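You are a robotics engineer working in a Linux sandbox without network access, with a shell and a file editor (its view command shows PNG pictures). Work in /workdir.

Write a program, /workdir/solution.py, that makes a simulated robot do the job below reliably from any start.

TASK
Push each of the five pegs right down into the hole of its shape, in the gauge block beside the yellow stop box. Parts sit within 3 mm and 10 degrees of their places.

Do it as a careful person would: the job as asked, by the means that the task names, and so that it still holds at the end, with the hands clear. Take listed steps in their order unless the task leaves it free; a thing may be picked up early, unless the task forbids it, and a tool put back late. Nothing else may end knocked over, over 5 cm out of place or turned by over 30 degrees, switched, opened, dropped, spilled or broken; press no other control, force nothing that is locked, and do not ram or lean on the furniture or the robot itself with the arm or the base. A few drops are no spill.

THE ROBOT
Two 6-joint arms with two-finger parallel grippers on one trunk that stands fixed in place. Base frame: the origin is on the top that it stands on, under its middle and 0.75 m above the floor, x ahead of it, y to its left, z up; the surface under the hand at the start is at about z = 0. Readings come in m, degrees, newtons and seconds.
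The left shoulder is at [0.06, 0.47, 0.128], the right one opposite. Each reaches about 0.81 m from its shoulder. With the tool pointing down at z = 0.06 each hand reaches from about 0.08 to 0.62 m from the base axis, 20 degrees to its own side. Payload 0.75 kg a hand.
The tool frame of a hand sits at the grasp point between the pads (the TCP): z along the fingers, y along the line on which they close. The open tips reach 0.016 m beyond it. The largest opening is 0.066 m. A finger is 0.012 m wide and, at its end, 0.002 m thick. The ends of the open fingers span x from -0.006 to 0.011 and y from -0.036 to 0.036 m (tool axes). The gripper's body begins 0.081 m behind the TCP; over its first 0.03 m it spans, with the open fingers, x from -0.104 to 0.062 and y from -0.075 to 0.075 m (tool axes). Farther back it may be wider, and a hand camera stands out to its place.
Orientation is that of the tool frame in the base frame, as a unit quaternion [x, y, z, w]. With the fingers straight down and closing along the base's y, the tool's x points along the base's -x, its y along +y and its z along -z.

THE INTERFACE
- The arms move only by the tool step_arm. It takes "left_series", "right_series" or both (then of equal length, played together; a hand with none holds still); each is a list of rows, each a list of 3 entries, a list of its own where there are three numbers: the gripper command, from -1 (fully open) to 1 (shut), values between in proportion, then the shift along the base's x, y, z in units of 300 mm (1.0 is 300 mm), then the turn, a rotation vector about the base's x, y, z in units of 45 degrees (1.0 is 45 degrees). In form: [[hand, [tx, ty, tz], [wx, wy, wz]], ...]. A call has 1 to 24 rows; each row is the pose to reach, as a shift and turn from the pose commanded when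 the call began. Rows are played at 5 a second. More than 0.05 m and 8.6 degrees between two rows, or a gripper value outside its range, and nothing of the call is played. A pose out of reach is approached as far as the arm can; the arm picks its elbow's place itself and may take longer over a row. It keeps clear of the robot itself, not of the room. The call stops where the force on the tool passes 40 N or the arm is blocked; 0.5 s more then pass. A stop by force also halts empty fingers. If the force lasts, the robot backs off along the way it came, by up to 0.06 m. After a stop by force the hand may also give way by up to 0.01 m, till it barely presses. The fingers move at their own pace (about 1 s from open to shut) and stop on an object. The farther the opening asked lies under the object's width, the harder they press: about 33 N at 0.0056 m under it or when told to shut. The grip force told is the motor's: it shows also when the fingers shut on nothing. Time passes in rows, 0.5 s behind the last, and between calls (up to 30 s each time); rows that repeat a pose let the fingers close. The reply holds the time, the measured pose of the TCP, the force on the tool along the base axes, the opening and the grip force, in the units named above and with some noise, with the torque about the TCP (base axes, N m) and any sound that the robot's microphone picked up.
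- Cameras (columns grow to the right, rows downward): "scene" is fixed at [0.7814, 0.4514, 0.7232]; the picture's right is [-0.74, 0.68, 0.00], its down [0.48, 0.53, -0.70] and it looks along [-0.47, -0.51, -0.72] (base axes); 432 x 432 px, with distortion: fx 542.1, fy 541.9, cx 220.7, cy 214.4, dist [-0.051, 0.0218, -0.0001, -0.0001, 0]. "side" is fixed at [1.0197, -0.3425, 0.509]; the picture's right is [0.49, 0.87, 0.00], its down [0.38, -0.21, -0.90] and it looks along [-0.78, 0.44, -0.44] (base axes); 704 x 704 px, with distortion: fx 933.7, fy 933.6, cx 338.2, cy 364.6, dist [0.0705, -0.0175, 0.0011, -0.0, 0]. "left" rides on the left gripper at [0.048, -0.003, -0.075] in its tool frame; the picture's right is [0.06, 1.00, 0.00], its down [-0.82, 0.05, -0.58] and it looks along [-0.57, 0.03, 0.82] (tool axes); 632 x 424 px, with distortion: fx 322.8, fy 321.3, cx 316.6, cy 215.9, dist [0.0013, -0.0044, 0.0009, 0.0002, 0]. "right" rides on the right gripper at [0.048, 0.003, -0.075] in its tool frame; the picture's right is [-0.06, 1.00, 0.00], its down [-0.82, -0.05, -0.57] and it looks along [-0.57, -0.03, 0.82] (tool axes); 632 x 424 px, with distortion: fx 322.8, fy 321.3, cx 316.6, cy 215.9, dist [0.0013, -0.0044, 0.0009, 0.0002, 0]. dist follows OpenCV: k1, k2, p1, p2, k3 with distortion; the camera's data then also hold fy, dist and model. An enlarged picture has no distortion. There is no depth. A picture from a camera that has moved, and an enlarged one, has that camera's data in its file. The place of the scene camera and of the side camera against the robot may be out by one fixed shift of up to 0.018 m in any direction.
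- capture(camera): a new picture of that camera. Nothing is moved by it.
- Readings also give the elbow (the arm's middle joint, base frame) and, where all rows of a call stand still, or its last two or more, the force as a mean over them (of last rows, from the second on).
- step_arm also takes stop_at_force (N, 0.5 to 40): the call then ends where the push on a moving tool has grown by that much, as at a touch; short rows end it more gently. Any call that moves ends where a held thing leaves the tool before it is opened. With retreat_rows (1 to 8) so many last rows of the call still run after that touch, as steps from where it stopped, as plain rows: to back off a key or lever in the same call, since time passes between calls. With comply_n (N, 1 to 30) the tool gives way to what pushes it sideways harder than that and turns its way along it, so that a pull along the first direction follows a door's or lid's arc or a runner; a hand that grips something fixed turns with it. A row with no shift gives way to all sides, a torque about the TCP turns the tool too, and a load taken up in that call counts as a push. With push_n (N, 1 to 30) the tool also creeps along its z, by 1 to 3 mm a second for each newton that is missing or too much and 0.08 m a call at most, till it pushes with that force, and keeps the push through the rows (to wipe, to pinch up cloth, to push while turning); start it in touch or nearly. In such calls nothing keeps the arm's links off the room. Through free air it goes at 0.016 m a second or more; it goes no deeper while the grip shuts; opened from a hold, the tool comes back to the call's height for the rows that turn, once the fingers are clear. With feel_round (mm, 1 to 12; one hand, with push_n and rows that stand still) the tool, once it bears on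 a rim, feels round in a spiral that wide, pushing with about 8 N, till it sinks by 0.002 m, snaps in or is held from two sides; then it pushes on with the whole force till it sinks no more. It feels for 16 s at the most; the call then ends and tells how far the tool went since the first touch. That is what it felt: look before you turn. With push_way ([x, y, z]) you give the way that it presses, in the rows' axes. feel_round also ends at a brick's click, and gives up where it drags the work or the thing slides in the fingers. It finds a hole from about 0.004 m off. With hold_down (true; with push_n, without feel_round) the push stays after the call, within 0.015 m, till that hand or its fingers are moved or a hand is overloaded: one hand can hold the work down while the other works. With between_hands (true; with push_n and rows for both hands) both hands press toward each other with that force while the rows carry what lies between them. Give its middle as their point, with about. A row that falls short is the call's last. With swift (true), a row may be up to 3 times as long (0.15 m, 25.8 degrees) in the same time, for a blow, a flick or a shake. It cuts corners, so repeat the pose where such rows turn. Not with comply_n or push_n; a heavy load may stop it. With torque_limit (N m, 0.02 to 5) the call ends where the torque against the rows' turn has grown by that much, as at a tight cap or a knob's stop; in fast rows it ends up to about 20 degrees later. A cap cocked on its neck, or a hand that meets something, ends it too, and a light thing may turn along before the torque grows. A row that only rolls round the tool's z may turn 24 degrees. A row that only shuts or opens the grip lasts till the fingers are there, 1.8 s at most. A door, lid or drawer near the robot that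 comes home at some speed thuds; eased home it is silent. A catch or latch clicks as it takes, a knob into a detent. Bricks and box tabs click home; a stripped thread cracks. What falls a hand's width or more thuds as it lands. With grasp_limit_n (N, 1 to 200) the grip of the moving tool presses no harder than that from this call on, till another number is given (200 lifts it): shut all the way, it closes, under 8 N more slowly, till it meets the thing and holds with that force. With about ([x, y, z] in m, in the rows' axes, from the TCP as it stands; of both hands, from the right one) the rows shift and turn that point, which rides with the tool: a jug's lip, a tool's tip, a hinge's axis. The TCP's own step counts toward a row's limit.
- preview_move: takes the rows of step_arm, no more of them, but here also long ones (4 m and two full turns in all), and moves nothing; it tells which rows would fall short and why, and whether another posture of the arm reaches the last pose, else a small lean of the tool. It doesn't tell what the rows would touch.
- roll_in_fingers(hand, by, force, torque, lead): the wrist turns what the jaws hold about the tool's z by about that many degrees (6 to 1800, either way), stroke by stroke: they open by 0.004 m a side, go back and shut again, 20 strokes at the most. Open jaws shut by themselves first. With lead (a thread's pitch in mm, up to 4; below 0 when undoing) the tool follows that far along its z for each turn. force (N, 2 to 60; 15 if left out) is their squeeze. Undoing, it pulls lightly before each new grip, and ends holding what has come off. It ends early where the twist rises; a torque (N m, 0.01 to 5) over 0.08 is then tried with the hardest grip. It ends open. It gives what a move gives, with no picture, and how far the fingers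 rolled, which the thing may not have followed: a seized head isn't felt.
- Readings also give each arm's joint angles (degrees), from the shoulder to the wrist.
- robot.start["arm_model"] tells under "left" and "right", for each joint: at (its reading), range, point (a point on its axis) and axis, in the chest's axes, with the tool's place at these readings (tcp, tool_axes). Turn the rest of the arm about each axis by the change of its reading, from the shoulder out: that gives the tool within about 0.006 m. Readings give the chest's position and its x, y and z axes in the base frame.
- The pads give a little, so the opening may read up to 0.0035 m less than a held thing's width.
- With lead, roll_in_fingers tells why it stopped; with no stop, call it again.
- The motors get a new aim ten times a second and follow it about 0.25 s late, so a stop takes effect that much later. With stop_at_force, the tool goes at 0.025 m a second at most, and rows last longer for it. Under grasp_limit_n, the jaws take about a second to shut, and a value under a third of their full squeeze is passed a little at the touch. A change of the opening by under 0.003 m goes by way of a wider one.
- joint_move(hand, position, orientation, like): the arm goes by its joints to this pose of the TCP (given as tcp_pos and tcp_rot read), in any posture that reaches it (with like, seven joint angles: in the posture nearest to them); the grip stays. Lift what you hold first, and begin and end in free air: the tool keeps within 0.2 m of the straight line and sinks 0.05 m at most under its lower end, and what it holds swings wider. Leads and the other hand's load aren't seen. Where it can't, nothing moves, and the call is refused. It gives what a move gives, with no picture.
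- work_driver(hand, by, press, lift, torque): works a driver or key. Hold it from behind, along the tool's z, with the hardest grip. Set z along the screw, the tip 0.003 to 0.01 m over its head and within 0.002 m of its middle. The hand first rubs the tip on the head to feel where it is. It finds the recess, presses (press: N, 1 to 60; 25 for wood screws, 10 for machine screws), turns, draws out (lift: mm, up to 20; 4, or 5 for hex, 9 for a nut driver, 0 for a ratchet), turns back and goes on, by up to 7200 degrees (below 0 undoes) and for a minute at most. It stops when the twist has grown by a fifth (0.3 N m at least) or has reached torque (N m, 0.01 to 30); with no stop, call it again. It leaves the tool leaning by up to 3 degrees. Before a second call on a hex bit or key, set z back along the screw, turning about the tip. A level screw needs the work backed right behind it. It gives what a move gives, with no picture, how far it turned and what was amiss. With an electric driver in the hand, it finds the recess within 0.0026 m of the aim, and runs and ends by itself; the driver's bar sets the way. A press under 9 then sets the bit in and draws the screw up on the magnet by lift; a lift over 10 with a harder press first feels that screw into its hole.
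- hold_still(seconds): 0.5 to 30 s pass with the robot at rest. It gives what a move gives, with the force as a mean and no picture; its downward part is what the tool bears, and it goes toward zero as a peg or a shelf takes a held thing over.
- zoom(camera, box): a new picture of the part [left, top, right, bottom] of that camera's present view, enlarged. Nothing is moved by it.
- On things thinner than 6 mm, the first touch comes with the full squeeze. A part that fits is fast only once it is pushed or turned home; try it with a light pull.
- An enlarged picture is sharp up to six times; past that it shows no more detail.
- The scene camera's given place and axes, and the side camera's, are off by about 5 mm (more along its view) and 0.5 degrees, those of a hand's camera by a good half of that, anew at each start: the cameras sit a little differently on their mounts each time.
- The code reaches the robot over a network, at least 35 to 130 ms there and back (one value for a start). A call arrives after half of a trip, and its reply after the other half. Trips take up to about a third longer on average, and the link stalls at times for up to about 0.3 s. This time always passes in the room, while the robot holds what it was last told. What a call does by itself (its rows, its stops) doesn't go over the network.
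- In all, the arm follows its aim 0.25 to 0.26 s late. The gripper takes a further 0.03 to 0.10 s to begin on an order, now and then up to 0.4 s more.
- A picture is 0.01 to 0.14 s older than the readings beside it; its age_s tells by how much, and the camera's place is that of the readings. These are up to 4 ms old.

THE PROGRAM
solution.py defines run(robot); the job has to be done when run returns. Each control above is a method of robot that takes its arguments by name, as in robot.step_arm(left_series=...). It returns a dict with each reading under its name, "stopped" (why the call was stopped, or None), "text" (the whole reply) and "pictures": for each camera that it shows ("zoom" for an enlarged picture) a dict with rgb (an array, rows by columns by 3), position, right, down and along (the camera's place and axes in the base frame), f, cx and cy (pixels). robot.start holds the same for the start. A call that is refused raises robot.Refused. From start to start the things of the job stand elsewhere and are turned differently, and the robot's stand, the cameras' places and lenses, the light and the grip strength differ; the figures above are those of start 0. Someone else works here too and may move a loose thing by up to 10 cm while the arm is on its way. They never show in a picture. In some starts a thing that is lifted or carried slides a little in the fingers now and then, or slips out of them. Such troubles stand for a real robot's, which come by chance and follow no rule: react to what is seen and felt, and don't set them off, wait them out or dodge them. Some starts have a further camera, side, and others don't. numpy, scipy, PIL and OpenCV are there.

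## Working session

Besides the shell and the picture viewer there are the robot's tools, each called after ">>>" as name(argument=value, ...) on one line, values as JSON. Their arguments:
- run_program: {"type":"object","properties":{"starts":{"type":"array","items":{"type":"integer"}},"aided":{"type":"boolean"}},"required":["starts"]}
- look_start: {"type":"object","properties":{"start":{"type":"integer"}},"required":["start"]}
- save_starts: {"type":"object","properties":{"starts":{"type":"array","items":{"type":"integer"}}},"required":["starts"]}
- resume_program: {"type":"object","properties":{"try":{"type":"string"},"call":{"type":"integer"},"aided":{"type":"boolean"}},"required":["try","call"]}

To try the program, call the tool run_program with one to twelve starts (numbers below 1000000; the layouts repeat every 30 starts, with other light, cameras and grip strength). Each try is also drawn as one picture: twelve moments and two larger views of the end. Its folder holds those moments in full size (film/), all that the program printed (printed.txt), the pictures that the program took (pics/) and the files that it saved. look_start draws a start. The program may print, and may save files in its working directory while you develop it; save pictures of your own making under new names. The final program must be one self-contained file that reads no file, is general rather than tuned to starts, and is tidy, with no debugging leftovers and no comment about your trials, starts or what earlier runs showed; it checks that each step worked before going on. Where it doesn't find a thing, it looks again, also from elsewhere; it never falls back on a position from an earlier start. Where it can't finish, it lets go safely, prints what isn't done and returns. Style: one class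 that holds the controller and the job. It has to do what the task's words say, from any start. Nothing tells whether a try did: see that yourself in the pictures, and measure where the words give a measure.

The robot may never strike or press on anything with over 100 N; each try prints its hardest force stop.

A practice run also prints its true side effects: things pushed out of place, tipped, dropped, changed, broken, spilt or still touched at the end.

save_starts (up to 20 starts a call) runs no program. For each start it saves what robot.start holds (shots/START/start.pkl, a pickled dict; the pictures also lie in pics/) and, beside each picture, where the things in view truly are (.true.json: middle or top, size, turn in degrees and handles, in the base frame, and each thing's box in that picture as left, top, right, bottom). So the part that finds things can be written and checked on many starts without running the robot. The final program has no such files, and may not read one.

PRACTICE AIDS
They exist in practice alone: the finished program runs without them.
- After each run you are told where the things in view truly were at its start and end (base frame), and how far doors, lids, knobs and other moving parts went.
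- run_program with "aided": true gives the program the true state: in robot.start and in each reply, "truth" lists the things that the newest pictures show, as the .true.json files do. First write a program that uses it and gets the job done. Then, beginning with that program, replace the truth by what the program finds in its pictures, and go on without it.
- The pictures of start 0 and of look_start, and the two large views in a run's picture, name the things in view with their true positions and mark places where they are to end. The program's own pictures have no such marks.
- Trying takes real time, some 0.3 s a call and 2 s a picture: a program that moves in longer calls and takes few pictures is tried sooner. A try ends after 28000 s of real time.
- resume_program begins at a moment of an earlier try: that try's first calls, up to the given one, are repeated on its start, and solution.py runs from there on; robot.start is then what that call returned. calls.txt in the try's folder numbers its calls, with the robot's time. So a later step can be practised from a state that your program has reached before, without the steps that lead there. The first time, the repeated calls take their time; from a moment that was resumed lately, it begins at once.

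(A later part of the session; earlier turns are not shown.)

View /workdir/runs/008_start3/film.png

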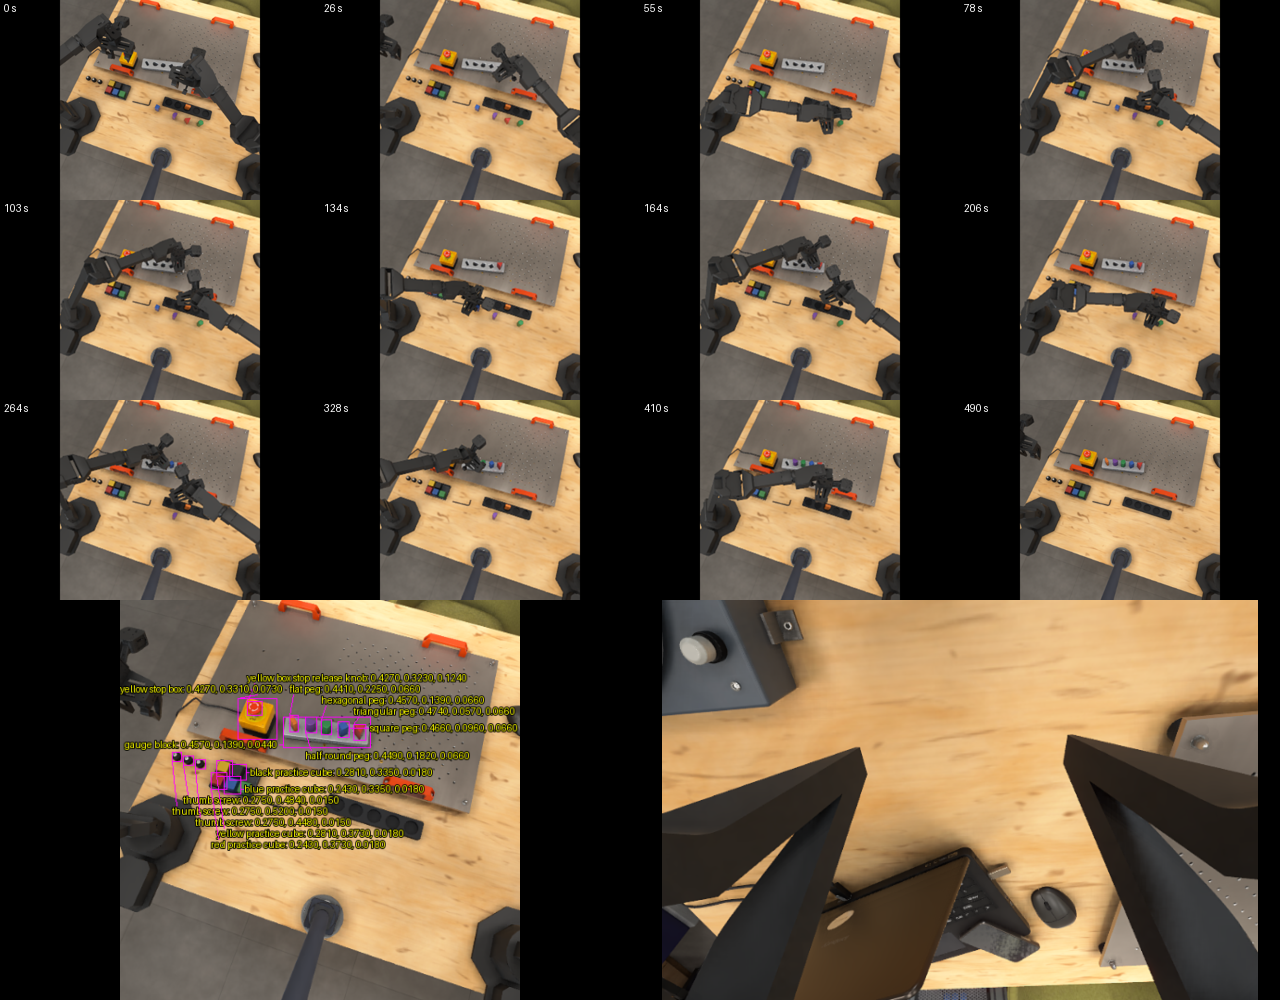

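```bash
cd /workdir && cat build.sh && wc -l src/*.py && cat src/geo.py src/shapes.py
```

```text
#!/bin/bash
cd /workdir/src
cat geo.py shapes.py vision.py parts.py job1.py job2.py job3.py > ../final.py
if [ "$1" = final ]; then cp ../final.py ../solution.py; else cat ../final.py hook.py > ../solution.py; fi
python3 -m py_compile ../solution.py
   68 src/dev0.py
  182 src/geo.py
   70 src/hook.py
  214 src/job1.py
  256 src/job2.py
  209 src/job3.py
   97 src/parts.py
  108 src/shapes.py
  187 src/vision.py
 1391 total
"""Push the five pegs into the holes of the gauge block.

Models of the parts are fitted to the edges in enlarged pictures. The fixed camera gives the layout,
the hand cameras correct the arms' readings, and the joints are aimed past their friction.
"""
from itertools import product
from types import SimpleNamespace as Record

import cv2
import numpy as np
from scipy.spatial import ConvexHull
from scipy.spatial.transform import Rotation

DEG = np.pi / 180
MM = 1e-3
UP = np.array([0.0, 0.0, 1.0])
HANDS = ("left", "right")


# ---------------------------------------------------------------- rigid motions

def turn(axis, angle):
    """Rotation matrices about the x, y or z axis (0, 1, 2), for one angle or many."""
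    angle = np.asarray(angle, float)
    i, j = (axis + 1) % 3, (axis + 2) % 3
    rot = np.zeros(angle.shape + (3, 3))
    rot[..., axis, axis] = 1
    rot[..., i, i] = rot[..., j, j] = np.cos(angle)
    rot[..., j, i] = np.sin(angle)
    rot[..., i, j] = -np.sin(angle)
    return rot


def pose(position=(0, 0, 0), rot=np.eye(3)):
    """Homogeneous transforms from positions and rotation matrices."""
    position, rot = np.asarray(position, float), np.asarray(rot)
    out = np.zeros(np.broadcast_shapes(position.shape[:-1], rot.shape[:-2]) + (4, 4))
    out[..., :3, :3], out[..., :3, 3], out[..., 3, 3] = rot, position, 1
    return out


def inv(frame):
    return np.linalg.inv(frame)


def carry(frame, points):
    return np.asarray(points) @ frame[:3, :3].T + frame[:3, 3]


def shifted(frame, by):
    out = frame.copy()
    out[..., :3, 3] += by
    return out


def nudged(frame, step):
    """Frames shifted by step[:3] and turned about their origins by step[3:] (outer axes)."""
    rot = Rotation.from_rotvec(step[..., 3:].reshape(-1, 3)).as_matrix().reshape(step.shape[:-1] + (3, 3))
    return pose(frame[..., :3, 3] + step[..., :3], rot @ frame[..., :3, :3])


def gap(frame, origin):
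    """The step that nudges origin onto frame."""
    rot = frame[..., :3, :3] @ np.swapaxes(origin[..., :3, :3], -1, -2)
    return np.concatenate([frame[..., :3, 3] - origin[..., :3, 3], Rotation.from_matrix(rot).as_rotvec()], -1)


def spun(frame, degrees, axis=2):
    """The frame turned about one of its own axes, by each of the angles."""
    return frame @ pose(rot=turn(axis, np.multiply(degrees, DEG)))


def slack(shift, turning, rise=None, tipping=None):
    """Six standard deviations of a pose, from millimetres and degrees."""
    rise, tipping = shift if rise is None else rise, turning if tipping is None else tipping
    return np.r_[np.array([shift, shift, rise]) * MM, np.array([tipping, tipping, turning]) * DEG]


def backed(tool, distance):
    return tool @ pose([0, 0, -distance])


def around(point, width, height):
    """The corners of a box reaching so far to each side of a point, and so far up and down."""
    return np.asarray(point) + np.array(list(product((-1, 1), repeat=3))) * [width, width, height]


def norm(vectors):
    return np.linalg.norm(vectors, axis=-1)


def unit(vectors):
    return vectors / np.maximum(norm(vectors), 1e-12)[..., None]


def wrap(angle, period=2 * np.pi):
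    return (angle + period / 2) % period - period / 2


def yaw_of(frame):
    return np.arctan2(frame[1, 0] - frame[0, 1], frame[0, 0] + frame[1, 1])


def lean_of(frame):
    return np.arccos(np.clip(frame[2, 2], -1, 1))


def tool_rot(heading, tilt):
    """Fingers tilted from straight down toward the heading; the camera is behind them."""
    return turn(2, heading) @ turn(1, np.pi - np.asarray(tilt))


# ---------------------------------------------------------------- arm kinematics
# Joints: waist heading, upper arm from vertical, elbow bend, forearm roll, wrist bend, tool roll.

UPPER_ARM, FOREARM, WRIST = 0.30594, 0.300, 0.19975
MOVING_JOINTS = [0, 1, 3, 4, 5, 6]
JOINT_ZERO = np.array([0, 11.23, -11.24, 0, 0, 0]) * DEG
JOINT_LOW = np.array([-150, -60, 7, -165, 8, -170]) * DEG
JOINT_HIGH = np.array([150, 79, 150, 165, 123, 170]) * DEG
JOINT_STIFFNESS = np.array([130, 130, 300, 35, 190, 12.0])
JOINT_LAG = np.array([[0.17, 2.4, 0.6, 0.15, 0.45, 0.3], [-0.15, 0.4, -0.15, -0.15, -0.05, -0.25]]) * DEG


def forward(shoulder, q):
    """Tool pose, elbow, wrist and the six joint axes for one posture or many."""
    q = np.asarray(q)
    waist = turn(2, q[..., 0])
    upper = waist @ turn(1, q[..., 1])
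    fore = upper @ turn(1, q[..., 2])
    hand = fore @ turn(2, q[..., 3]) @ turn(1, q[..., 4])
    elbow = shoulder + UPPER_ARM * upper[..., 2]
    wrist = elbow + FOREARM * fore[..., 2]
    tool = pose(wrist + WRIST * hand[..., 2], hand @ turn(2, q[..., 5]))
    axes = np.stack([waist[..., 2], waist[..., 1], waist[..., 1], fore[..., 2], hand[..., 1], hand[..., 2]], -2)
    return tool, elbow, wrist, axes


def jacobian(shoulder, q):
    tool, elbow, wrist, axes = forward(shoulder, q)
    pivots = np.stack(np.broadcast_arrays(shoulder, shoulder, elbow, wrist, wrist, wrist), -2)
    levers = tool[..., None, :3, 3] - pivots
    return np.swapaxes(np.concatenate([np.cross(axes, levers), axes], -1), -1, -2)


def inverse(shoulder, tool):
    """Elbow-up postures for one tool pose or many; the arm stops just short of full stretch."""
    reach = tool[..., :3, 3] - WRIST * tool[..., :3, 2] - shoulder
    cosine = (norm(reach) ** 2 - UPPER_ARM ** 2 - FOREARM ** 2) / (2 * UPPER_ARM * FOREARM)
    bend = np.arccos(np.clip(cosine, -1, np.cos(6 * DEG)))
    waist = np.arctan2(reach[..., 1], reach[..., 0])
    upper = (np.arctan2(norm(reach[..., :2]), reach[..., 2])
             - np.arctan2(FOREARM * np.sin(bend), UPPER_ARM + FOREARM * np.cos(bend)))
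    m = np.swapaxes(turn(2, waist) @ turn(1, upper + bend), -1, -2) @ tool[..., :3, :3]
    return np.stack([waist, upper, bend, np.arctan2(m[..., 1, 2], m[..., 0, 2]),
                     np.arccos(np.clip(m[..., 2, 2], -1, 1)), np.arctan2(m[..., 2, 1], -m[..., 2, 0])], -1)


def within_limits(q):
    return np.all((q >= JOINT_LOW) & (q <= JOINT_HIGH), axis=-1)


def strain(q):
    """A cost that grows toward full stretch, a straight wrist and the joints' stops."""
    spare = (UPPER_ARM + FOREARM) * (1 - np.cos(q[..., 2] / 2))
    near_stop = np.minimum(q - JOINT_LOW, JOINT_HIGH - q)[..., [0, 1, 3, 4, 5]]
    cost = (np.maximum(0, 3 - spare / (10 * MM)) ** 2 + (q[..., 3] / 2) ** 2 + (q[..., 5] / 3) ** 2
            + (np.maximum(0, 2.5 - near_stop / (6 * DEG)) ** 2).sum(-1))
    return np.where(within_limits(q), cost, np.inf)


def error_basis(shoulder, q):
    """How offsets of the joints and of the arm's foot show at the tool."""
    joints = jacobian(shoulder, q) * np.array([1, 1, 1.5, 2.5, 2.5, 2.5]) * DEG
    return np.concatenate([joints, np.broadcast_to(np.diag(slack(8, 0.7)), joints.shape)], -1)


def nearness(q, others):
    """How far the part of a pose error that the basis does not explain carries between postures."""
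    apart = norm((q[..., None, :] - others) * [1, 1, 1, 0.5, 0.5, 0.3])
    return 0.85 * np.exp(-0.5 * (apart / (30 * DEG)) ** 2) + 0.15 * np.exp(-apart / (10 * DEG))


# ---------------------------------------------------------------- shapes

def ring(radius, degrees):
    return radius * np.c_[np.cos(np.multiply(degrees, DEG)), np.sin(np.multiply(degrees, DEG))]


def cut_rectangle(length, width, cut):
    x, y = length / 2, width / 2
    half = np.array([[x, cut - y], [x, y - cut], [x - cut, y], [cut - x, y]])
    return np.vstack([half, -half])


def side_normals(outline):
    return unit(np.roll(outline, -1, 0) - outline) @ [[0, -1], [1, 0]]


def widened(outline, by):
    after = side_normals(outline)
    before = np.roll(after, 1, 0)
    return outline + by * (before + after) / (1 + (before * after).sum(1))[:, None]


def at_height(outline, z):
    return np.c_[outline, np.full(len(outline), z)]


def hull(corners):
    """A convex solid: its corners, and its faces as rows of outward normal and offset."""
    return Record(corners=corners, faces=np.unique(ConvexHull(corners).equations.round(7), axis=0))


def slab(outline, bottom, top):
    return hull(np.vstack([at_height(outline, bottom), at_height(outline, top)]))


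def box(x, y, z):
    return hull(np.array(list(product(x, y, z))) * MM)


def skin(shape, spacing):
    """Points spread over the surface of a convex solid."""
    points = []
    for a, b, c in shape.corners[ConvexHull(shape.corners).simplices]:
        n = int(max(norm(b - a), norm(c - a), norm(c - b)) / spacing * 1.5) + 1
        points += [a + (b - a) * i / n + (c - a) * j / n for i in range(n + 1) for j in range(n + 1 - i)]
    points = np.vstack([shape.corners, points])
    return np.vstack([shape.corners, points[np.unique(np.floor(points / spacing), axis=0, return_index=True)[1]]])


def clearance(points, bodies):
    """The least distance from the points to the table and the bodies; far ones count as 50 mm."""
    least = min(points[:, 2].min(), 50 * MM)
    for body in bodies:
        corners = carry(body.frame, body.shape.corners)
        near = points[np.all((points > corners.min(0) - max(least, 0)) & (points < corners.max(0) + max(least, 0)), 1)]
        if len(near):
            faces = body.shape.faces
            least = min(least, (carry(inv(body.frame), near) @ faces[:, :3].T + faces[:, 3]).max(1).min())
    return least


def edge_points(starts, ends, first, second, inside, spacing=1.5 * MM):
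    """Along straight edges: point, direction, the normals of both faces, and a point inside the part."""
    rows = []
    for a, b, m, n in zip(*np.broadcast_arrays(starts, ends, first, second)):
        count = max(1, round(norm(b - a) / spacing))
        rows += [[a + (b - a) * (k + 0.5) / count, unit(b - a), m, n, inside] for k in range(count)]
    return np.array(rows)


def loop_points(outline, z, *rest):
    corners = at_height(outline, z)
    return edge_points(corners, np.roll(corners, -1, 0), *rest)


def bar_edges(shape, spacing):
    """The top and the foot of a slab."""
    outline, (bottom, top) = shape.corners[:len(shape.corners) // 2, :2], shape.corners[[0, -1], 2]
    sides, middle = at_height(side_normals(outline), 0), shape.corners.mean(0)
    return np.vstack([loop_points(outline, top, UP, sides, middle, spacing),
                      loop_points(outline, bottom, sides, -UP, middle, spacing)])


def peg_shape(outline, length, bevel):
    """A prism standing on its origin, bevelled at the top."""
    sides, middle = at_height(side_normals(outline), 0), UP * length / 2
    slopes, top = unit(sides + UP), widened(outline, -bevel)
    foot, neck = at_height(outline, 0), at_height(outline, length - bevel)
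    shape = hull(np.vstack([foot, neck, at_height(top, length)]))
    shape.edges = np.vstack([loop_points(top, length, UP, slopes, middle),
                             loop_points(outline, length - bevel, slopes, sides, middle),
                             loop_points(outline, 0, sides, -UP, middle),
                             edge_points(foot, neck, sides, np.roll(sides, 1, 0), middle, 2 * MM)])
    return shape


def block_shape(outline, height, holes, chamfer):
    """A block hanging from its origin, with the two rims of each chamfered hole."""
    shape = slab(outline, -height, 0)
    rims = [loop_points(outline, 0, UP, UP, UP * 0, 6 * MM)]
    for hole in holes:
        slopes, middle = unit(UP - at_height(side_normals(hole), 0)), np.r_[hole.mean(0), 0]
        rims += [loop_points(widened(hole, chamfer), 0, UP, -UP, middle),
                 loop_points(hole, -chamfer, slopes, slopes, middle)]
    shape.edges = np.vstack(rims)
    return shape
```

```bash
cd /workdir && cat src/vision.py src/parts.py
```

```text
# ---------------------------------------------------------------- vision
# A body is a Record with a frame and a shape; a view is a Record with a frame and a picture.

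def camera_frame(picture):
    axes = np.array([picture["right"], picture["down"], picture["along"]]).T
    return pose(picture["position"], Rotation.from_matrix(axes).as_matrix())


def make_view(picture, frame):
    image = cv2.GaussianBlur(np.asarray(picture["rgb"], np.float32) / 255, (0, 0), 0.9)
    grain = np.percentile(norm(np.diff(image, axis=1)), 40)
    return Record(image=image, f=picture["f"], centre=np.array([picture["cx"], picture["cy"]]),
                  frame=frame, faint=max(4 * grain, 0.012))


def project(view, points):
    local = carry(inv(view.frame), points)
    return view.centre + view.f * local[..., :2] / np.maximum(local[..., 2:], 1e-3)


def cast(view, pixels, z):
    """Where the rays through these pixels meet a level plane."""
    flat = (np.asarray(pixels, float) - view.centre) / view.f
    rays = np.concatenate([flat, np.ones_like(flat[..., :1])], -1) @ view.frame[:3, :3].T
    return view.frame[:3, 3] + rays * (z - view.frame[2, 3]) / np.minimum(rays[..., 2:], -1e-3)


def in_picture(view, pixels, border=0):
    return np.all((pixels > border) & (pixels < np.array(view.image.shape[1::-1]) - 1 - border), axis=-1)


def sample(image, pixels):
    return cv2.remap(image, np.asarray(pixels, np.float32), None, cv2.INTER_LINEAR, borderMode=cv2.BORDER_REPLICATE)


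def hidden(eye, points, bodies, margin):
    """Which points have one of the bodies, grown by the margin, between them and the eye."""
    out = np.zeros(len(points), bool)
    for body in bodies:
        local, faces = inv(body.frame), body.shape.faces
        start = carry(local, eye)
        slope = (carry(local, points) - start) @ faces[:, :3].T + 1e-12
        reach = (margin - faces[:, 3] - faces[:, :3] @ start) / slope
        enter = np.where(slope < 0, reach, 0).max(1)
        out |= enter < np.where(slope > 0, reach, 1).min(1).clip(max=1)
    return out


def visible_edges(view, shape, frame, blockers=(), border=3):
    """The edge points that face the camera, with their outward normals in the picture."""
    edges = shape.edges @ frame[:3, :3].T
    points, eye = edges[:, 0] + frame[:3, 3], view.frame[:3, 3]
    facing = np.einsum("nk,njk->nj", unit(eye - points), edges[:, 2:4]) > 0.02
    crease = (edges[:, 2] * edges[:, 3]).sum(1)
    outline = facing[:, 0] != facing[:, 1]
    pixels = project(view, points)
    keep = (outline | facing[:, 0] & ((crease < 0.8) | (crease > 0.999))) & in_picture(view, pixels, border)
    keep[keep] = ~hidden(eye, points[keep], blockers, 1 * MM)
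    edges, points, pixels, outline = edges[keep], points[keep], pixels[keep], outline[keep]
    along = project(view, points + edges[:, 1] * MM) - pixels
    normals = unit(along) @ [[0, -1], [1, 0]]
    normals *= np.where((normals * (pixels - project(view, edges[:, 4] + frame[:3, 3]))).sum(1) < 0, -1, 1)[:, None]
    weights = np.minimum(1, 1.5 * norm(along) * norm(points - eye) / (view.f * MM)) * np.where(outline, 1, 0.6)
    return Record(points=points, pixels=pixels, normals=normals, outline=outline, weights=weights)


def edge_offsets(view, seen, width):
    """For each edge point: how far along its normal the picture has an edge, and how surely."""
    steps = np.arange(-int(2.5 * width) - 3, int(2.5 * width) + 4)
    line = seen.pixels[:, None] + steps[:, None] * seen.normals[:, None]
    aside = (seen.normals @ [[0, -1], [1, 0]])[:, None] * 1.5
    left, middle, right = (sample(view.image, line + k * aside) for k in (-1, 0, 1))
    profile = (left + middle + right) / 3
    slope = norm(profile[:, 2:] - profile[:, :-2]) / 2
    clean = np.maximum(slope - norm(left - right)[:, 1:-1] / 3, 0)[:, 1:-1]
    before, here, after = slope[:, :-2], slope[:, 1:-1], slope[:, 2:]
    offsets = steps[2:-2] + 0.5 * (after - before) / np.maximum(2 * here - before - after, 1e-6)
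    chance = ((here > before) & (here >= after)) * clean / (clean + view.faint) * np.exp(-0.5 * (offsets / width) ** 2)
    total = chance.sum(1)
    return (chance * offsets).sum(1) / np.maximum(total, 1e-9), total / (total + 0.25)


def fit(sights, free, widths=(6, 5, 4, 3, 3, 2.2, 2.2, 1.6, 1.6, 1.2, 1.2, 1.2)):
    """Move views and bodies until model edges lie on picture edges.

    sights: (view, body, blockers); free: (view or body, its six standard deviations).
    """
    place = {id(thing): slice(6 * k, 6 * k + 6) for k, (thing, _) in enumerate(free)}
    priors = [thing.frame for thing, _ in free]
    stiffness = 1 / np.concatenate([deviation for _, deviation in free]) ** 2
    for width in widths:
        normal = np.diag(stiffness)
        pull = stiffness * np.concatenate([gap(prior, thing.frame) for prior, (thing, _) in zip(priors, free)])
        for view, body, blockers in sights:
            seen = visible_edges(view, body.shape, body.frame, blockers)
            if len(seen.points) == 0:
                continue
            offsets, trust = edge_offsets(view, seen, width)
            local = carry(inv(view.frame), seen.points)
            across = np.c_[seen.normals, -(seen.normals * local[:, :2]).sum(1) / local[:, 2]]
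            across = view.f / local[:, 2:] * across @ view.frame[:3, :3].T
            rows = np.zeros((len(local), len(stiffness)))
            for thing, sign in ((body, 1), (view, -1)):
                if id(thing) in place:
                    rows[:, place[id(thing)]] = sign * np.c_[across, np.cross(seen.points - thing.frame[:3, 3], across)]
            weights = trust * seen.weights / (2 + width) ** 2
            normal += rows.T @ (weights[:, None] * rows)
            pull += rows.T @ (weights * offsets)
        step = np.linalg.solve(normal, pull)
        for thing, _ in free:
            thing.frame = nudged(thing.frame, step[place[id(thing)]])


def tint(image, colour):
    """How much each pixel looks like a peg of this colour; with no colour, how dark it is."""
    if colour is None:
        return -np.log(image.mean(2) + 0.03) / 1.2
    hue, saturation, _ = cv2.split(cv2.cvtColor(image, cv2.COLOR_RGB2HSV))
    off = np.abs(wrap(hue - colour.hue, 360)) / colour.spread
    return np.clip(2 - off, 0, 1) * np.clip((saturation - colour.pale) / 0.15, 0, 1)


def match(view, body, blockers=()):
    """How well a body lies in a view: the share of its edges found, and its contrast in colour."""
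    seen = visible_edges(view, body.shape, body.frame, blockers)
    if seen.outline.sum() < 12:
        return Record(edges=0, contrast=0, score=0, count=0)
    edges = np.average(edge_offsets(view, seen, 1.0)[1], weights=seen.weights) / 0.8
    step = seen.normals * (2.5 * MM * view.f / norm(seen.points - view.frame[:3, 3]))[:, None]
    inside, outside = tint(sample(view.image, np.array([seen.pixels - step, seen.pixels + step])), body.colour)
    contrast = np.average((inside - outside).clip(-1, 1), weights=seen.weights * seen.outline)
    return Record(edges=edges, contrast=contrast, score=edges + contrast / 2, count=seen.weights.sum())


def search(view, body, frames, reach, blockers, grain, keep, level):
    """Slide each guessed pose of a body across the picture; return the best poses."""
    eye = view.frame[:3, 3]
    pixel = np.median(norm(np.asarray(frames)[:, :3, 3] - eye)) / view.f
    scale = min(1.0, pixel / grain)
    span = max(2, round(reach * scale / pixel))
    image = cv2.resize(cv2.GaussianBlur(view.image, (0, 0), 0.4 / scale), None, fx=scale, fy=scale)
    dx, dy = (cv2.Sobel(image, -1, *order, scale=1 / 8) for order in ((1, 0), (0, 1)))
    cue = cv2.GaussianBlur(tint(image, body.colour), (0, 0), 0.8)
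    grid = np.stack(np.meshgrid(np.arange(image.shape[1]), np.arange(image.shape[0])), -1)
    layers = []
    for cos, sin in ring(1, np.arange(16) * 22.5).astype(np.float32):
        clean = np.maximum(norm(dx * cos + dy * sin) - norm(dy * cos - dx * sin), 0)
        edge = cv2.GaussianBlur(clean / (clean + 0.03), (0, 0), 0.7)
        step = 2.5 * np.array([cos, sin])
        layers += [edge, edge + (sample(cue, grid - step) - sample(cue, grid + step)).clip(-1, 1)]
    layers = np.pad(np.array(layers), ((0, 0), (2 * span,) * 2, (2 * span,) * 2), constant_values=0.1)
    windows = np.lib.stride_tricks.sliding_window_view(layers, (2 * span + 1,) * 2, (1, 2))
    found = []
    for frame in frames:
        seen = visible_edges(view, body.shape, frame, blockers, border=(1 - span) / scale)
        if len(seen.points) < 20:
            continue
        way = np.round(np.arctan2(seen.normals[:, 1], seen.normals[:, 0]) / (22.5 * DEG)).astype(int) % 16
        u, v = (np.round((seen.pixels + 0.5) * scale - 0.5).astype(int) + span).T
        u, v = u.clip(0, windows.shape[2] - 1), v.clip(0, windows.shape[1] - 1)
        scores = np.tensordot(np.float32(seen.weights / (seen.weights.sum() + 10)),
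                              windows[2 * way + seen.outline, v, u], 1)
        middle = seen.points.mean(0)
        for _ in range(min(keep, 2)):
            row, column = np.unravel_index(scores.argmax(), scores.shape)
            slide = view.frame[:3, :2] @ [column - span, row - span] * ((middle - eye) @ view.frame[:3, 2])
            slide /= scale * view.f
            if level:
                ray = middle + slide - eye
                slide -= ray * slide[2] / min(ray[2], -0.01)
            found.append((scores[row, column], shifted(frame, slide)))
            scores[max(row - 4, 0):row + 5, max(column - 4, 0):column + 5] = -1
    return [frame for _, frame in sorted(found, key=lambda item: -item[0])[:keep]]


def locate(view, body, guesses, reach, freedom, blockers=(), grain=0.8 * MM, keep=3):
    """Search for a body and fit the best candidates; return the best match, with its frame."""
    best = Record(edges=0, contrast=0, score=0, count=0, frame=body.frame)
    for frame in search(view, body, guesses, reach, blockers, grain, keep, level=freedom[2] < freedom[0]):
        trial = Record(shape=body.shape, colour=body.colour, frame=frame)
        fit([(view, trial, blockers)], [(trial, freedom)])
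        found = match(view, trial, blockers)
        if found.score > best.score:
            best = Record(**vars(found), frame=trial.frame)
    return best


# ---------------------------------------------------------------- the parts

PEG_LENGTH, PEG_BEVEL, CHAMFER, PLAY = 55 * MM, 1.2 * MM, 1.3 * MM, 0.3 * MM
PLATE_TOP, BLOCK_TOP, HOLE_DEPTH = 32 * MM, 56 * MM, 20 * MM


def peg_kind(outline, symmetry, colour, place, twist, closings):
    """closings: the lines along which the fingers may close (degrees), each with its cost."""
    return Record(outline=outline * MM, symmetry=symmetry, shape=peg_shape(outline * MM, PEG_LENGTH, PEG_BEVEL),
                  colour=Record(**dict(zip(("hue", "spread", "pale"), colour))), closings=closings,
                  hole=pose([place * MM, 0, 0], turn(2, twist * DEG)))


KINDS = {
    "triangular": peg_kind(ring(16.6, [0, 120, 240]), 3, (2, 8, 0.35), -88, -20,
                           {0: 0, 60: 0, 120: 0, 30: 14, 90: 14, 150: 14}),
    "square": peg_kind(ring(200 ** 0.5, [45, 135, 225, 315]), 4, (222, 20, 0.15), -44, 35,
                       {0: 0, 90: 0, 45: 4, 135: 4}),
    "hexagonal": peg_kind(ring(13.5, np.arange(6) * 60), 6, (120, 35, 0.15), 0, -10,
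                          {30: 0, 90: 0, 150: 0, 0: 4, 60: 4, 120: 4}),
    "half-round": peg_kind(ring(14, np.linspace(-116, 116, 11)) - [3.6, 0], 1, (292, 34, 0.15), 44, 70,
                           {0: 0, 90: 1, 72: 3, 108: 3}),
    "flat": peg_kind(cut_rectangle(28, 12, 3.1), 2, (22, 5, 0.52), 88, 125, {90: 0, 0: 1, 20: 8, 160: 8}),
}
BLOCK = block_shape(cut_rectangle(228, 54.7, 4) * MM, BLOCK_TOP - PLATE_TOP,
                    [carry(kind.hole, at_height(widened(kind.outline, PLAY), 0))[:, :2] for kind in KINDS.values()],
                    CHAMFER)
RACK = slab(cut_rectangle(260, 50, 4) * MM, 0, 14 * MM)
RACK.edges = bar_edges(RACK, 4 * MM)

# The plate is found by its two near handles; its origin lies between them.
HANDLES = [slab((cut_rectangle(26, 130, 5) + [0, y]) * MM, 36 * MM, 68 * MM) for y in (-226, 226)]
HANDLE_MARKS = Record(edges=np.vstack([bar_edges(handle, 4 * MM) for handle in HANDLES]))
HANDLE_COLOUR = Record(hue=14, spread=5, pale=0.6)
PLATE = box((-24, 476), (-398, 398), (0, 32))
PLATE_FITTINGS = [box((-15, 15), (y - 67, y + 67), (0, 72)) for y in (-226, 226)]
STOP_BOX = box((15, 125), (160, 295), (0, 132))
POLE = slab(ring(55, np.arange(8) * 45) * MM, 0, 0.8)


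def lying_poses(kind, point):
    """The ways in which a peg can lie on the ground with its middle over a point."""
    poses = []
    for normal in side_normals(kind.outline)[:len(kind.outline) // kind.symmetry]:
        on_face = pose(rot=turn(1, np.pi / 2) @ turn(2, -np.arctan2(normal[1], normal[0])))
        on_face = shifted(on_face, [-PEG_LENGTH / 2, 0, (kind.outline @ normal).max()])
        poses.append(spun(pose(point), np.arange(0, 360, 10)) @ on_face)
    return np.vstack(poses)


# ---------------------------------------------------------------- the gripper, in tool axes

FULL_OPENING = 66 * MM
FINGERS = [hull(MM * np.array([[x, side * y, z] for xs, thick, z in (((-1, 10), 2, 15.5), ((-18, 27), 16, -55),
                                                                    ((-18, 27), 26, -81))
                               for x in xs for y in (0, thick)])) for side in (-1, 1)]
HAND_BODY = [box((-28, 28), (-75, 75), (-81, -112)), box((28, 66), (-14, 14), (-72, -102)),
             box((-104, -28), (-28, 28), (-95, -160)), box((-32, 32), (-32, 32), (-112, -235))]
FINGER_SKINS = [skin(finger, 5 * MM) for finger in FINGERS]
HAND_SKIN = np.vstack([skin(part, 10 * MM) for part in HAND_BODY])


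def hand_points(tool, opening):
    fingers = [points + [0, side * opening / 2, 0] for side, points in zip((-1, 1), FINGER_SKINS)]
    return carry(tool, np.vstack(fingers + [HAND_SKIN]))


def hand_bodies(tool, opening):
    fingers = [Record(shape=finger, frame=tool @ pose([0, side * opening / 2, 0]))
               for side, finger in zip((-1, 1), FINGERS)]
    return fingers + [Record(shape=part, frame=tool) for part in HAND_BODY]


def finger_marks(opening):
    """The outlines of both fingertips as the hand's own camera sees them."""
    edges = []
    for side in (-1, 1):
        start, end, inside = (np.array([[x, side * (opening / MM / 2 + y), z] for x, y, z in rows]) * MM for rows in (
            [(9.55, 0, 14.8), (-0.3, 0, 14.8), (9.55, 2, 14.8)], [(-0.3, 0, 14.8), (-8.2, 0, -30), (19, 7.5, -20)],
            [(4, 0, 0)]))
        edges.append(edge_points(start, end, -UP, UP, inside[0]))
    return Record(shape=Record(edges=np.vstack(edges)), colour=None, frame=np.eye(4))


def grasps_of(kind):
    """Ways to hold a peg near its top: tool poses in the peg's frame, with width, tilt and cost."""
    rows = []
    for (line, cost), flip, tilt in product(kind.closings.items(), (0, 180), range(-65, 81, 5)):
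        across = kind.outline @ ring(1, [line])[0]
        ends = [kind.outline[np.abs(across - end) < 0.3 * MM].mean(0) for end in (across.min(), across.max())]
        rot = tool_rot((line + flip - 90) * DEG, tilt * DEG)
        pinch = np.array([3, 0, np.interp(tilt, (40, 60), (5, 9))]) * MM
        frame = pose(np.r_[np.mean(ends, 0), PEG_LENGTH - 11 * MM] - rot @ pinch, rot)
        rows.append((frame, np.ptp(across), tilt * DEG, cost))
    return Record(**dict(zip(("frames", "widths", "tilts", "costs"), map(np.array, zip(*rows)))))
```

```bash
cd /workdir && cat src/job1.py
```

```text
# ---------------------------------------------------------------- the controller and the job

class PegJob:
    """Finds the block and the pegs, and seats the pegs one by one. A step that fails raises RuntimeError."""

    def __init__(self, robot):
        self.robot = robot
        self.pictures = robot.start["pictures"]
        self.fixed = {name: camera_frame(self.pictures[name]) for name in ("scene", "side") if name in self.pictures}
        self.registered = set()
        self.arms = [self.new_arm(name) for name in HANDS]
        self.read(robot.start)
        self.block = Record(shape=BLOCK, colour=None, frame=None)
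        self.rack = Record(shape=RACK, colour=None, frame=None)
        self.plate = Record(shape=PLATE, frame=None)
        self.pegs = [Record(name=name, kind=kind, shape=kind.shape, colour=kind.colour, grasps=grasps_of(kind),
                            frame=None, depth=0, doubted=False, moves=0, failures=0) for name, kind in KINDS.items()]

    # ------------------------------------------------------------ readings and the true pose

    def new_arm(self, name):
        start = self.robot.start
        model = start["arm_model"][name]
        shoulder = np.add(start["chest position"], model["point"][1])
        tool = self.tool_reading(start, name)
        q = inverse(shoulder, tool)
        signs = np.sign((np.array(model["axis"])[MOVING_JOINTS] * forward(shoulder, q)[3]).sum(1))
        rest = inverse(shoulder, pose(shoulder * [1, 1, 0] + [0.22, 0.06 * shoulder[1], 0.25], tool_rot(0, 0)))
        return Record(name=name, shoulder=shoulder, signs=signs, rest=rest, aim=None, lag=JOINT_LAG.copy(),
                      way=np.ones(6, int), opening=FULL_OPENING, peg=None, held=None, calibrated=False,
                      lens=inv(tool) @ camera_frame(self.pictures[name]),
                      marks=np.zeros((0, 12)), offsets=np.zeros(12), bumps=np.zeros((0, 6)))

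    @staticmethod
    def tool_reading(reply, name):
        return pose(reply[name + "_tcp_pos"], Rotation.from_quat(reply[name + "_tcp_rot"]).as_matrix())

    def read(self, reply):
        """Take each arm's posture from its joint angles, sharpened by the finer TCP reading."""
        weights = 1 / slack(0.05, 0.06)[:, None] ** 2
        for arm in self.arms:
            q = np.array(reply[arm.name + "_joint angles"])[MOVING_JOINTS] * DEG * arm.signs + JOINT_ZERO
            rates = jacobian(arm.shoulder, q)
            miss = gap(self.tool_reading(reply, arm.name), forward(arm.shoulder, q)[0])
            arm.q = q + np.linalg.solve(rates.T @ (weights * rates) + np.eye(6) / (0.03 * DEG) ** 2,
                                        (weights * rates).T @ miss)
            arm.width = reply[arm.name + "_width"]

    @staticmethod
    def pose_error(arm, q):
        return error_basis(arm.shoulder, q) @ arm.offsets + nearness(q, arm.marks[:, :6]) @ arm.bumps

    def tool(self, arm, q=None):
        """Where the tool truly is in a posture, by default the present one."""
        q = arm.q if q is None else q
        return nudged(forward(arm.shoulder, q)[0], self.pose_error(arm, q))

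    def posture(self, arm, tool):
        q = inverse(arm.shoulder, tool)
        for _ in range(3):
            q = inverse(arm.shoulder, nudged(tool, -self.pose_error(arm, q)))
        return q

    def correct(self, arm, camera):
        """Learn from the seen pose of the hand's camera how the tool lies against the readings."""
        error = gap(camera @ inv(arm.lens), forward(arm.shoulder, arm.q)[0])
        others = arm.marks[norm(arm.marks[:, :6] - arm.q) > 12 * DEG][-15:]
        arm.marks = np.vstack([others, np.r_[arm.q, error]])
        postures, local = arm.marks[:, :6], slack(3, 0.8) ** 2
        basis = error_basis(arm.shoulder, postures).reshape(-1, 12)
        noise = np.r_[np.tile(slack(1.5, 0.6) ** 2, len(others)), np.zeros(6)]
        covariance = basis @ basis.T + np.kron(nearness(postures, postures), np.diag(local)) + np.diag(noise)
        weights = np.linalg.solve(covariance, arm.marks[:, 6:].ravel())
        arm.offsets, arm.bumps = basis.T @ weights, weights.reshape(-1, 6) * local

    # ------------------------------------------------------------ motion

    def jump(self, arm, q):
        """Go to a posture through free air; the commanded pose is known again afterwards."""
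        tool = forward(arm.shoulder, q)[0]
        like = np.zeros(7)
        like[MOVING_JOINTS] = (q - JOINT_ZERO) * arm.signs / DEG
        self.read(self.robot.joint_move(hand=arm.name, position=tool[:3, 3].tolist(), like=like.tolist(),
                                        orientation=Rotation.from_matrix(tool[:3, :3]).as_quat().tolist()))
        arm.aim, arm.synced = q, True

    def send(self, arm, aims, **options):
        """Lead the motors' aim along straight lines in joint space, in rows of an allowed length."""
        path = [arm.aim]
        for aim in aims:
            tools = forward(arm.shoulder, np.linspace(path[-1], aim, 9))[0]
            steps = 8 * gap(tools[1:], tools[:-1])
            count = int(max(norm(steps[:, :3]).max() / (40 * MM), norm(steps[:, 3:]).max() / (7.5 * DEG))) + 1
            path += list(np.linspace(path[-1], aim, count + 1)[1:])
        grip = float(np.clip(1 - 2 * arm.opening / FULL_OPENING, -1, 1))
        for first in range(1, len(path), 22):
            part = np.array(path[first:first + 22])
            steps = gap(forward(arm.shoulder, part)[0], forward(arm.shoulder, arm.aim)[0])
            rows = [[grip, (step[:3] / 0.3).tolist(), (step[3:] / (45 * DEG)).tolist()] for step in steps]
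            reply = self.robot.step_arm(**{arm.name + "_series": rows}, **options)
            self.read(reply)
            arm.aim = part[-1]
            if reply["stopped"]:
                self.lose_aim(arm)
                raise RuntimeError(f"the {arm.name} arm was stopped: {reply['stopped']}")

    @staticmethod
    def lose_aim(arm):
        arm.aim, arm.synced = arm.q - arm.lag.mean(0), False

    def move(self, arm, postures, push=0, free=True):
        """Pass through postures, aiming past each joint's friction, and end with a push downward (N)."""
        aims, last, joints = [], arm.q, np.arange(6)
        for q in postures:
            arm.way = np.where(np.abs(q - last) > 0.02 * DEG, q > last, arm.way)
            lag = arm.lag[arm.way, joints]
            if not aims or np.abs(last - lag - aims[-1]).max() > 0.3 * DEG:
                aims.append(last - lag)
            aims.append(q - lag)
            last = q
        if push:
            aims += list(aims[-1] - np.outer((0.33, 0.67, 1), push * jacobian(arm.shoulder, last)[2] / JOINT_STIFFNESS))
        self.send(arm, aims + aims[-1:])
        if free and not push:
            arm.lag[arm.way, joints] += 0.5 * np.clip(arm.q - last, -DEG, DEG)
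            arm.lag = np.clip(arm.lag, JOINT_LAG - 1.5 * DEG, JOINT_LAG + 1.5 * DEG)

    def glide(self, arm, goal, step=15 * MM, **options):
        """Move the tool along a straight line."""
        start = self.tool(arm)
        way = gap(goal, start)
        shares = np.linspace(0, 1, int(max(norm(way[:3]) / step, norm(way[3:]) / (5 * DEG))) + 2)[1:]
        postures = self.posture(arm, nudged(start, np.outer(shares, way)))
        if np.abs(np.diff(postures, axis=0, prepend=[arm.q])).max() > 45 * DEG:
            raise RuntimeError(f"the {arm.name} arm cannot follow that line")
        self.move(arm, postures, **options)

    def settle(self, arm, goal, tolerance=1 * MM):
        """Glide to a pose and trim until the tool is there; a degree counts as 0.6 mm."""
        for _ in range(6):
            miss = gap(goal, self.tool(arm))
            if np.hypot(norm(miss[:3]), norm(miss[3:]) * 0.6 * MM / DEG) < tolerance:
                break
            self.glide(arm, goal)

    def rise(self, arm, height, **options):
        self.glide(arm, shifted(self.tool(arm), UP * height), **options)

    def raised(self, arm, q, level):
        """The posture swung up about the shoulder until the tool is at a level."""
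        postures = q - np.outer(np.arange(50) * DEG, np.eye(6)[1])
        return postures[np.argmax(np.r_[self.tool(arm, postures)[:-1, 2, 3] >= level, True])]

    def travel(self, arm, goal):
        """Go up, across and down to a posture, high enough to pass over everything."""
        obstacles = self.obstacles(arm.peg) + self.arm_bodies(self.other(arm))
        routes = []
        for level in (0.13, 0.17, 0.21, 0.26, 0.32):
            up, over = self.raised(arm, arm.q, level), self.raised(arm, goal, level)
            room = min(clearance(self.arm_points(arm, q), obstacles) for q in np.linspace(up, over, 20))
            routes.append((room, up, over))
            if room > 35 * MM:
                break
        room, up, over = max(routes, key=lambda route: route[0])
        if room < 5 * MM:
            raise RuntimeError(f"the {arm.name} arm has no clear way")
        if not arm.synced:
            self.move(arm, [up], free=False)
            self.jump(arm, up - arm.lag[0])
        self.move(arm, [up, over, goal])

    def park(self, arm):
        if norm(arm.q - arm.rest) > 5 * DEG:
            self.travel(arm, arm.rest)

    def grip(self, arm, opening):
        arm.opening = min(opening, FULL_OPENING)
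        self.send(arm, [arm.aim] * 3)

    def other(self, arm):
        return self.arms[arm is self.arms[0]]

    # ------------------------------------------------------------ what is in the way

    def fixtures(self):
        bodies = [self.block, self.rack, Record(shape=POLE, frame=np.eye(4))]
        bodies += [Record(shape=shape, frame=self.plate.frame) for shape in (PLATE, STOP_BOX, *PLATE_FITTINGS)]
        return [body for body in bodies if body.frame is not None]

    def other_pegs(self, peg=None):
        return [other for other in self.pegs if other is not peg and other.frame is not None]

    def obstacles(self, peg=None):
        return self.fixtures() + self.other_pegs(peg)

    def ground(self, point):
        """The height of what lies under a point."""
        under = [body for body in (self.plate, self.block) if body.frame is not None
                 and hidden(point + UP, [point * [1, 1, 0]], [body], 0)[0]]
        return max([carry(body.frame, body.shape.corners)[:, 2].max() for body in under], default=0)

    def arm_points(self, arm, q):
        tool, (_, elbow, wrist, _) = self.tool(arm, q), forward(arm.shoulder, q)
        forearm = np.linspace(elbow, wrist, 10)[:, None] + 35 * MM * np.vstack([np.eye(3), -np.eye(3)])
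        load = [carry(tool @ arm.held, arm.peg.shape.corners)] if arm.peg else []
        return np.vstack([hand_points(tool, arm.width), forearm.reshape(-1, 3), *load])

    def arm_bodies(self, arm):
        _, elbow, wrist, _ = forward(arm.shoulder, arm.q)
        links = [hull((np.array(ends)[:, None] + 45 * MM * np.vstack([np.eye(3), -np.eye(3)])).reshape(-1, 3))
                 for ends in ((arm.shoulder, elbow), (elbow, wrist))]
        return hand_bodies(self.tool(arm), arm.width) + [Record(shape=link, frame=np.eye(4)) for link in links]
```

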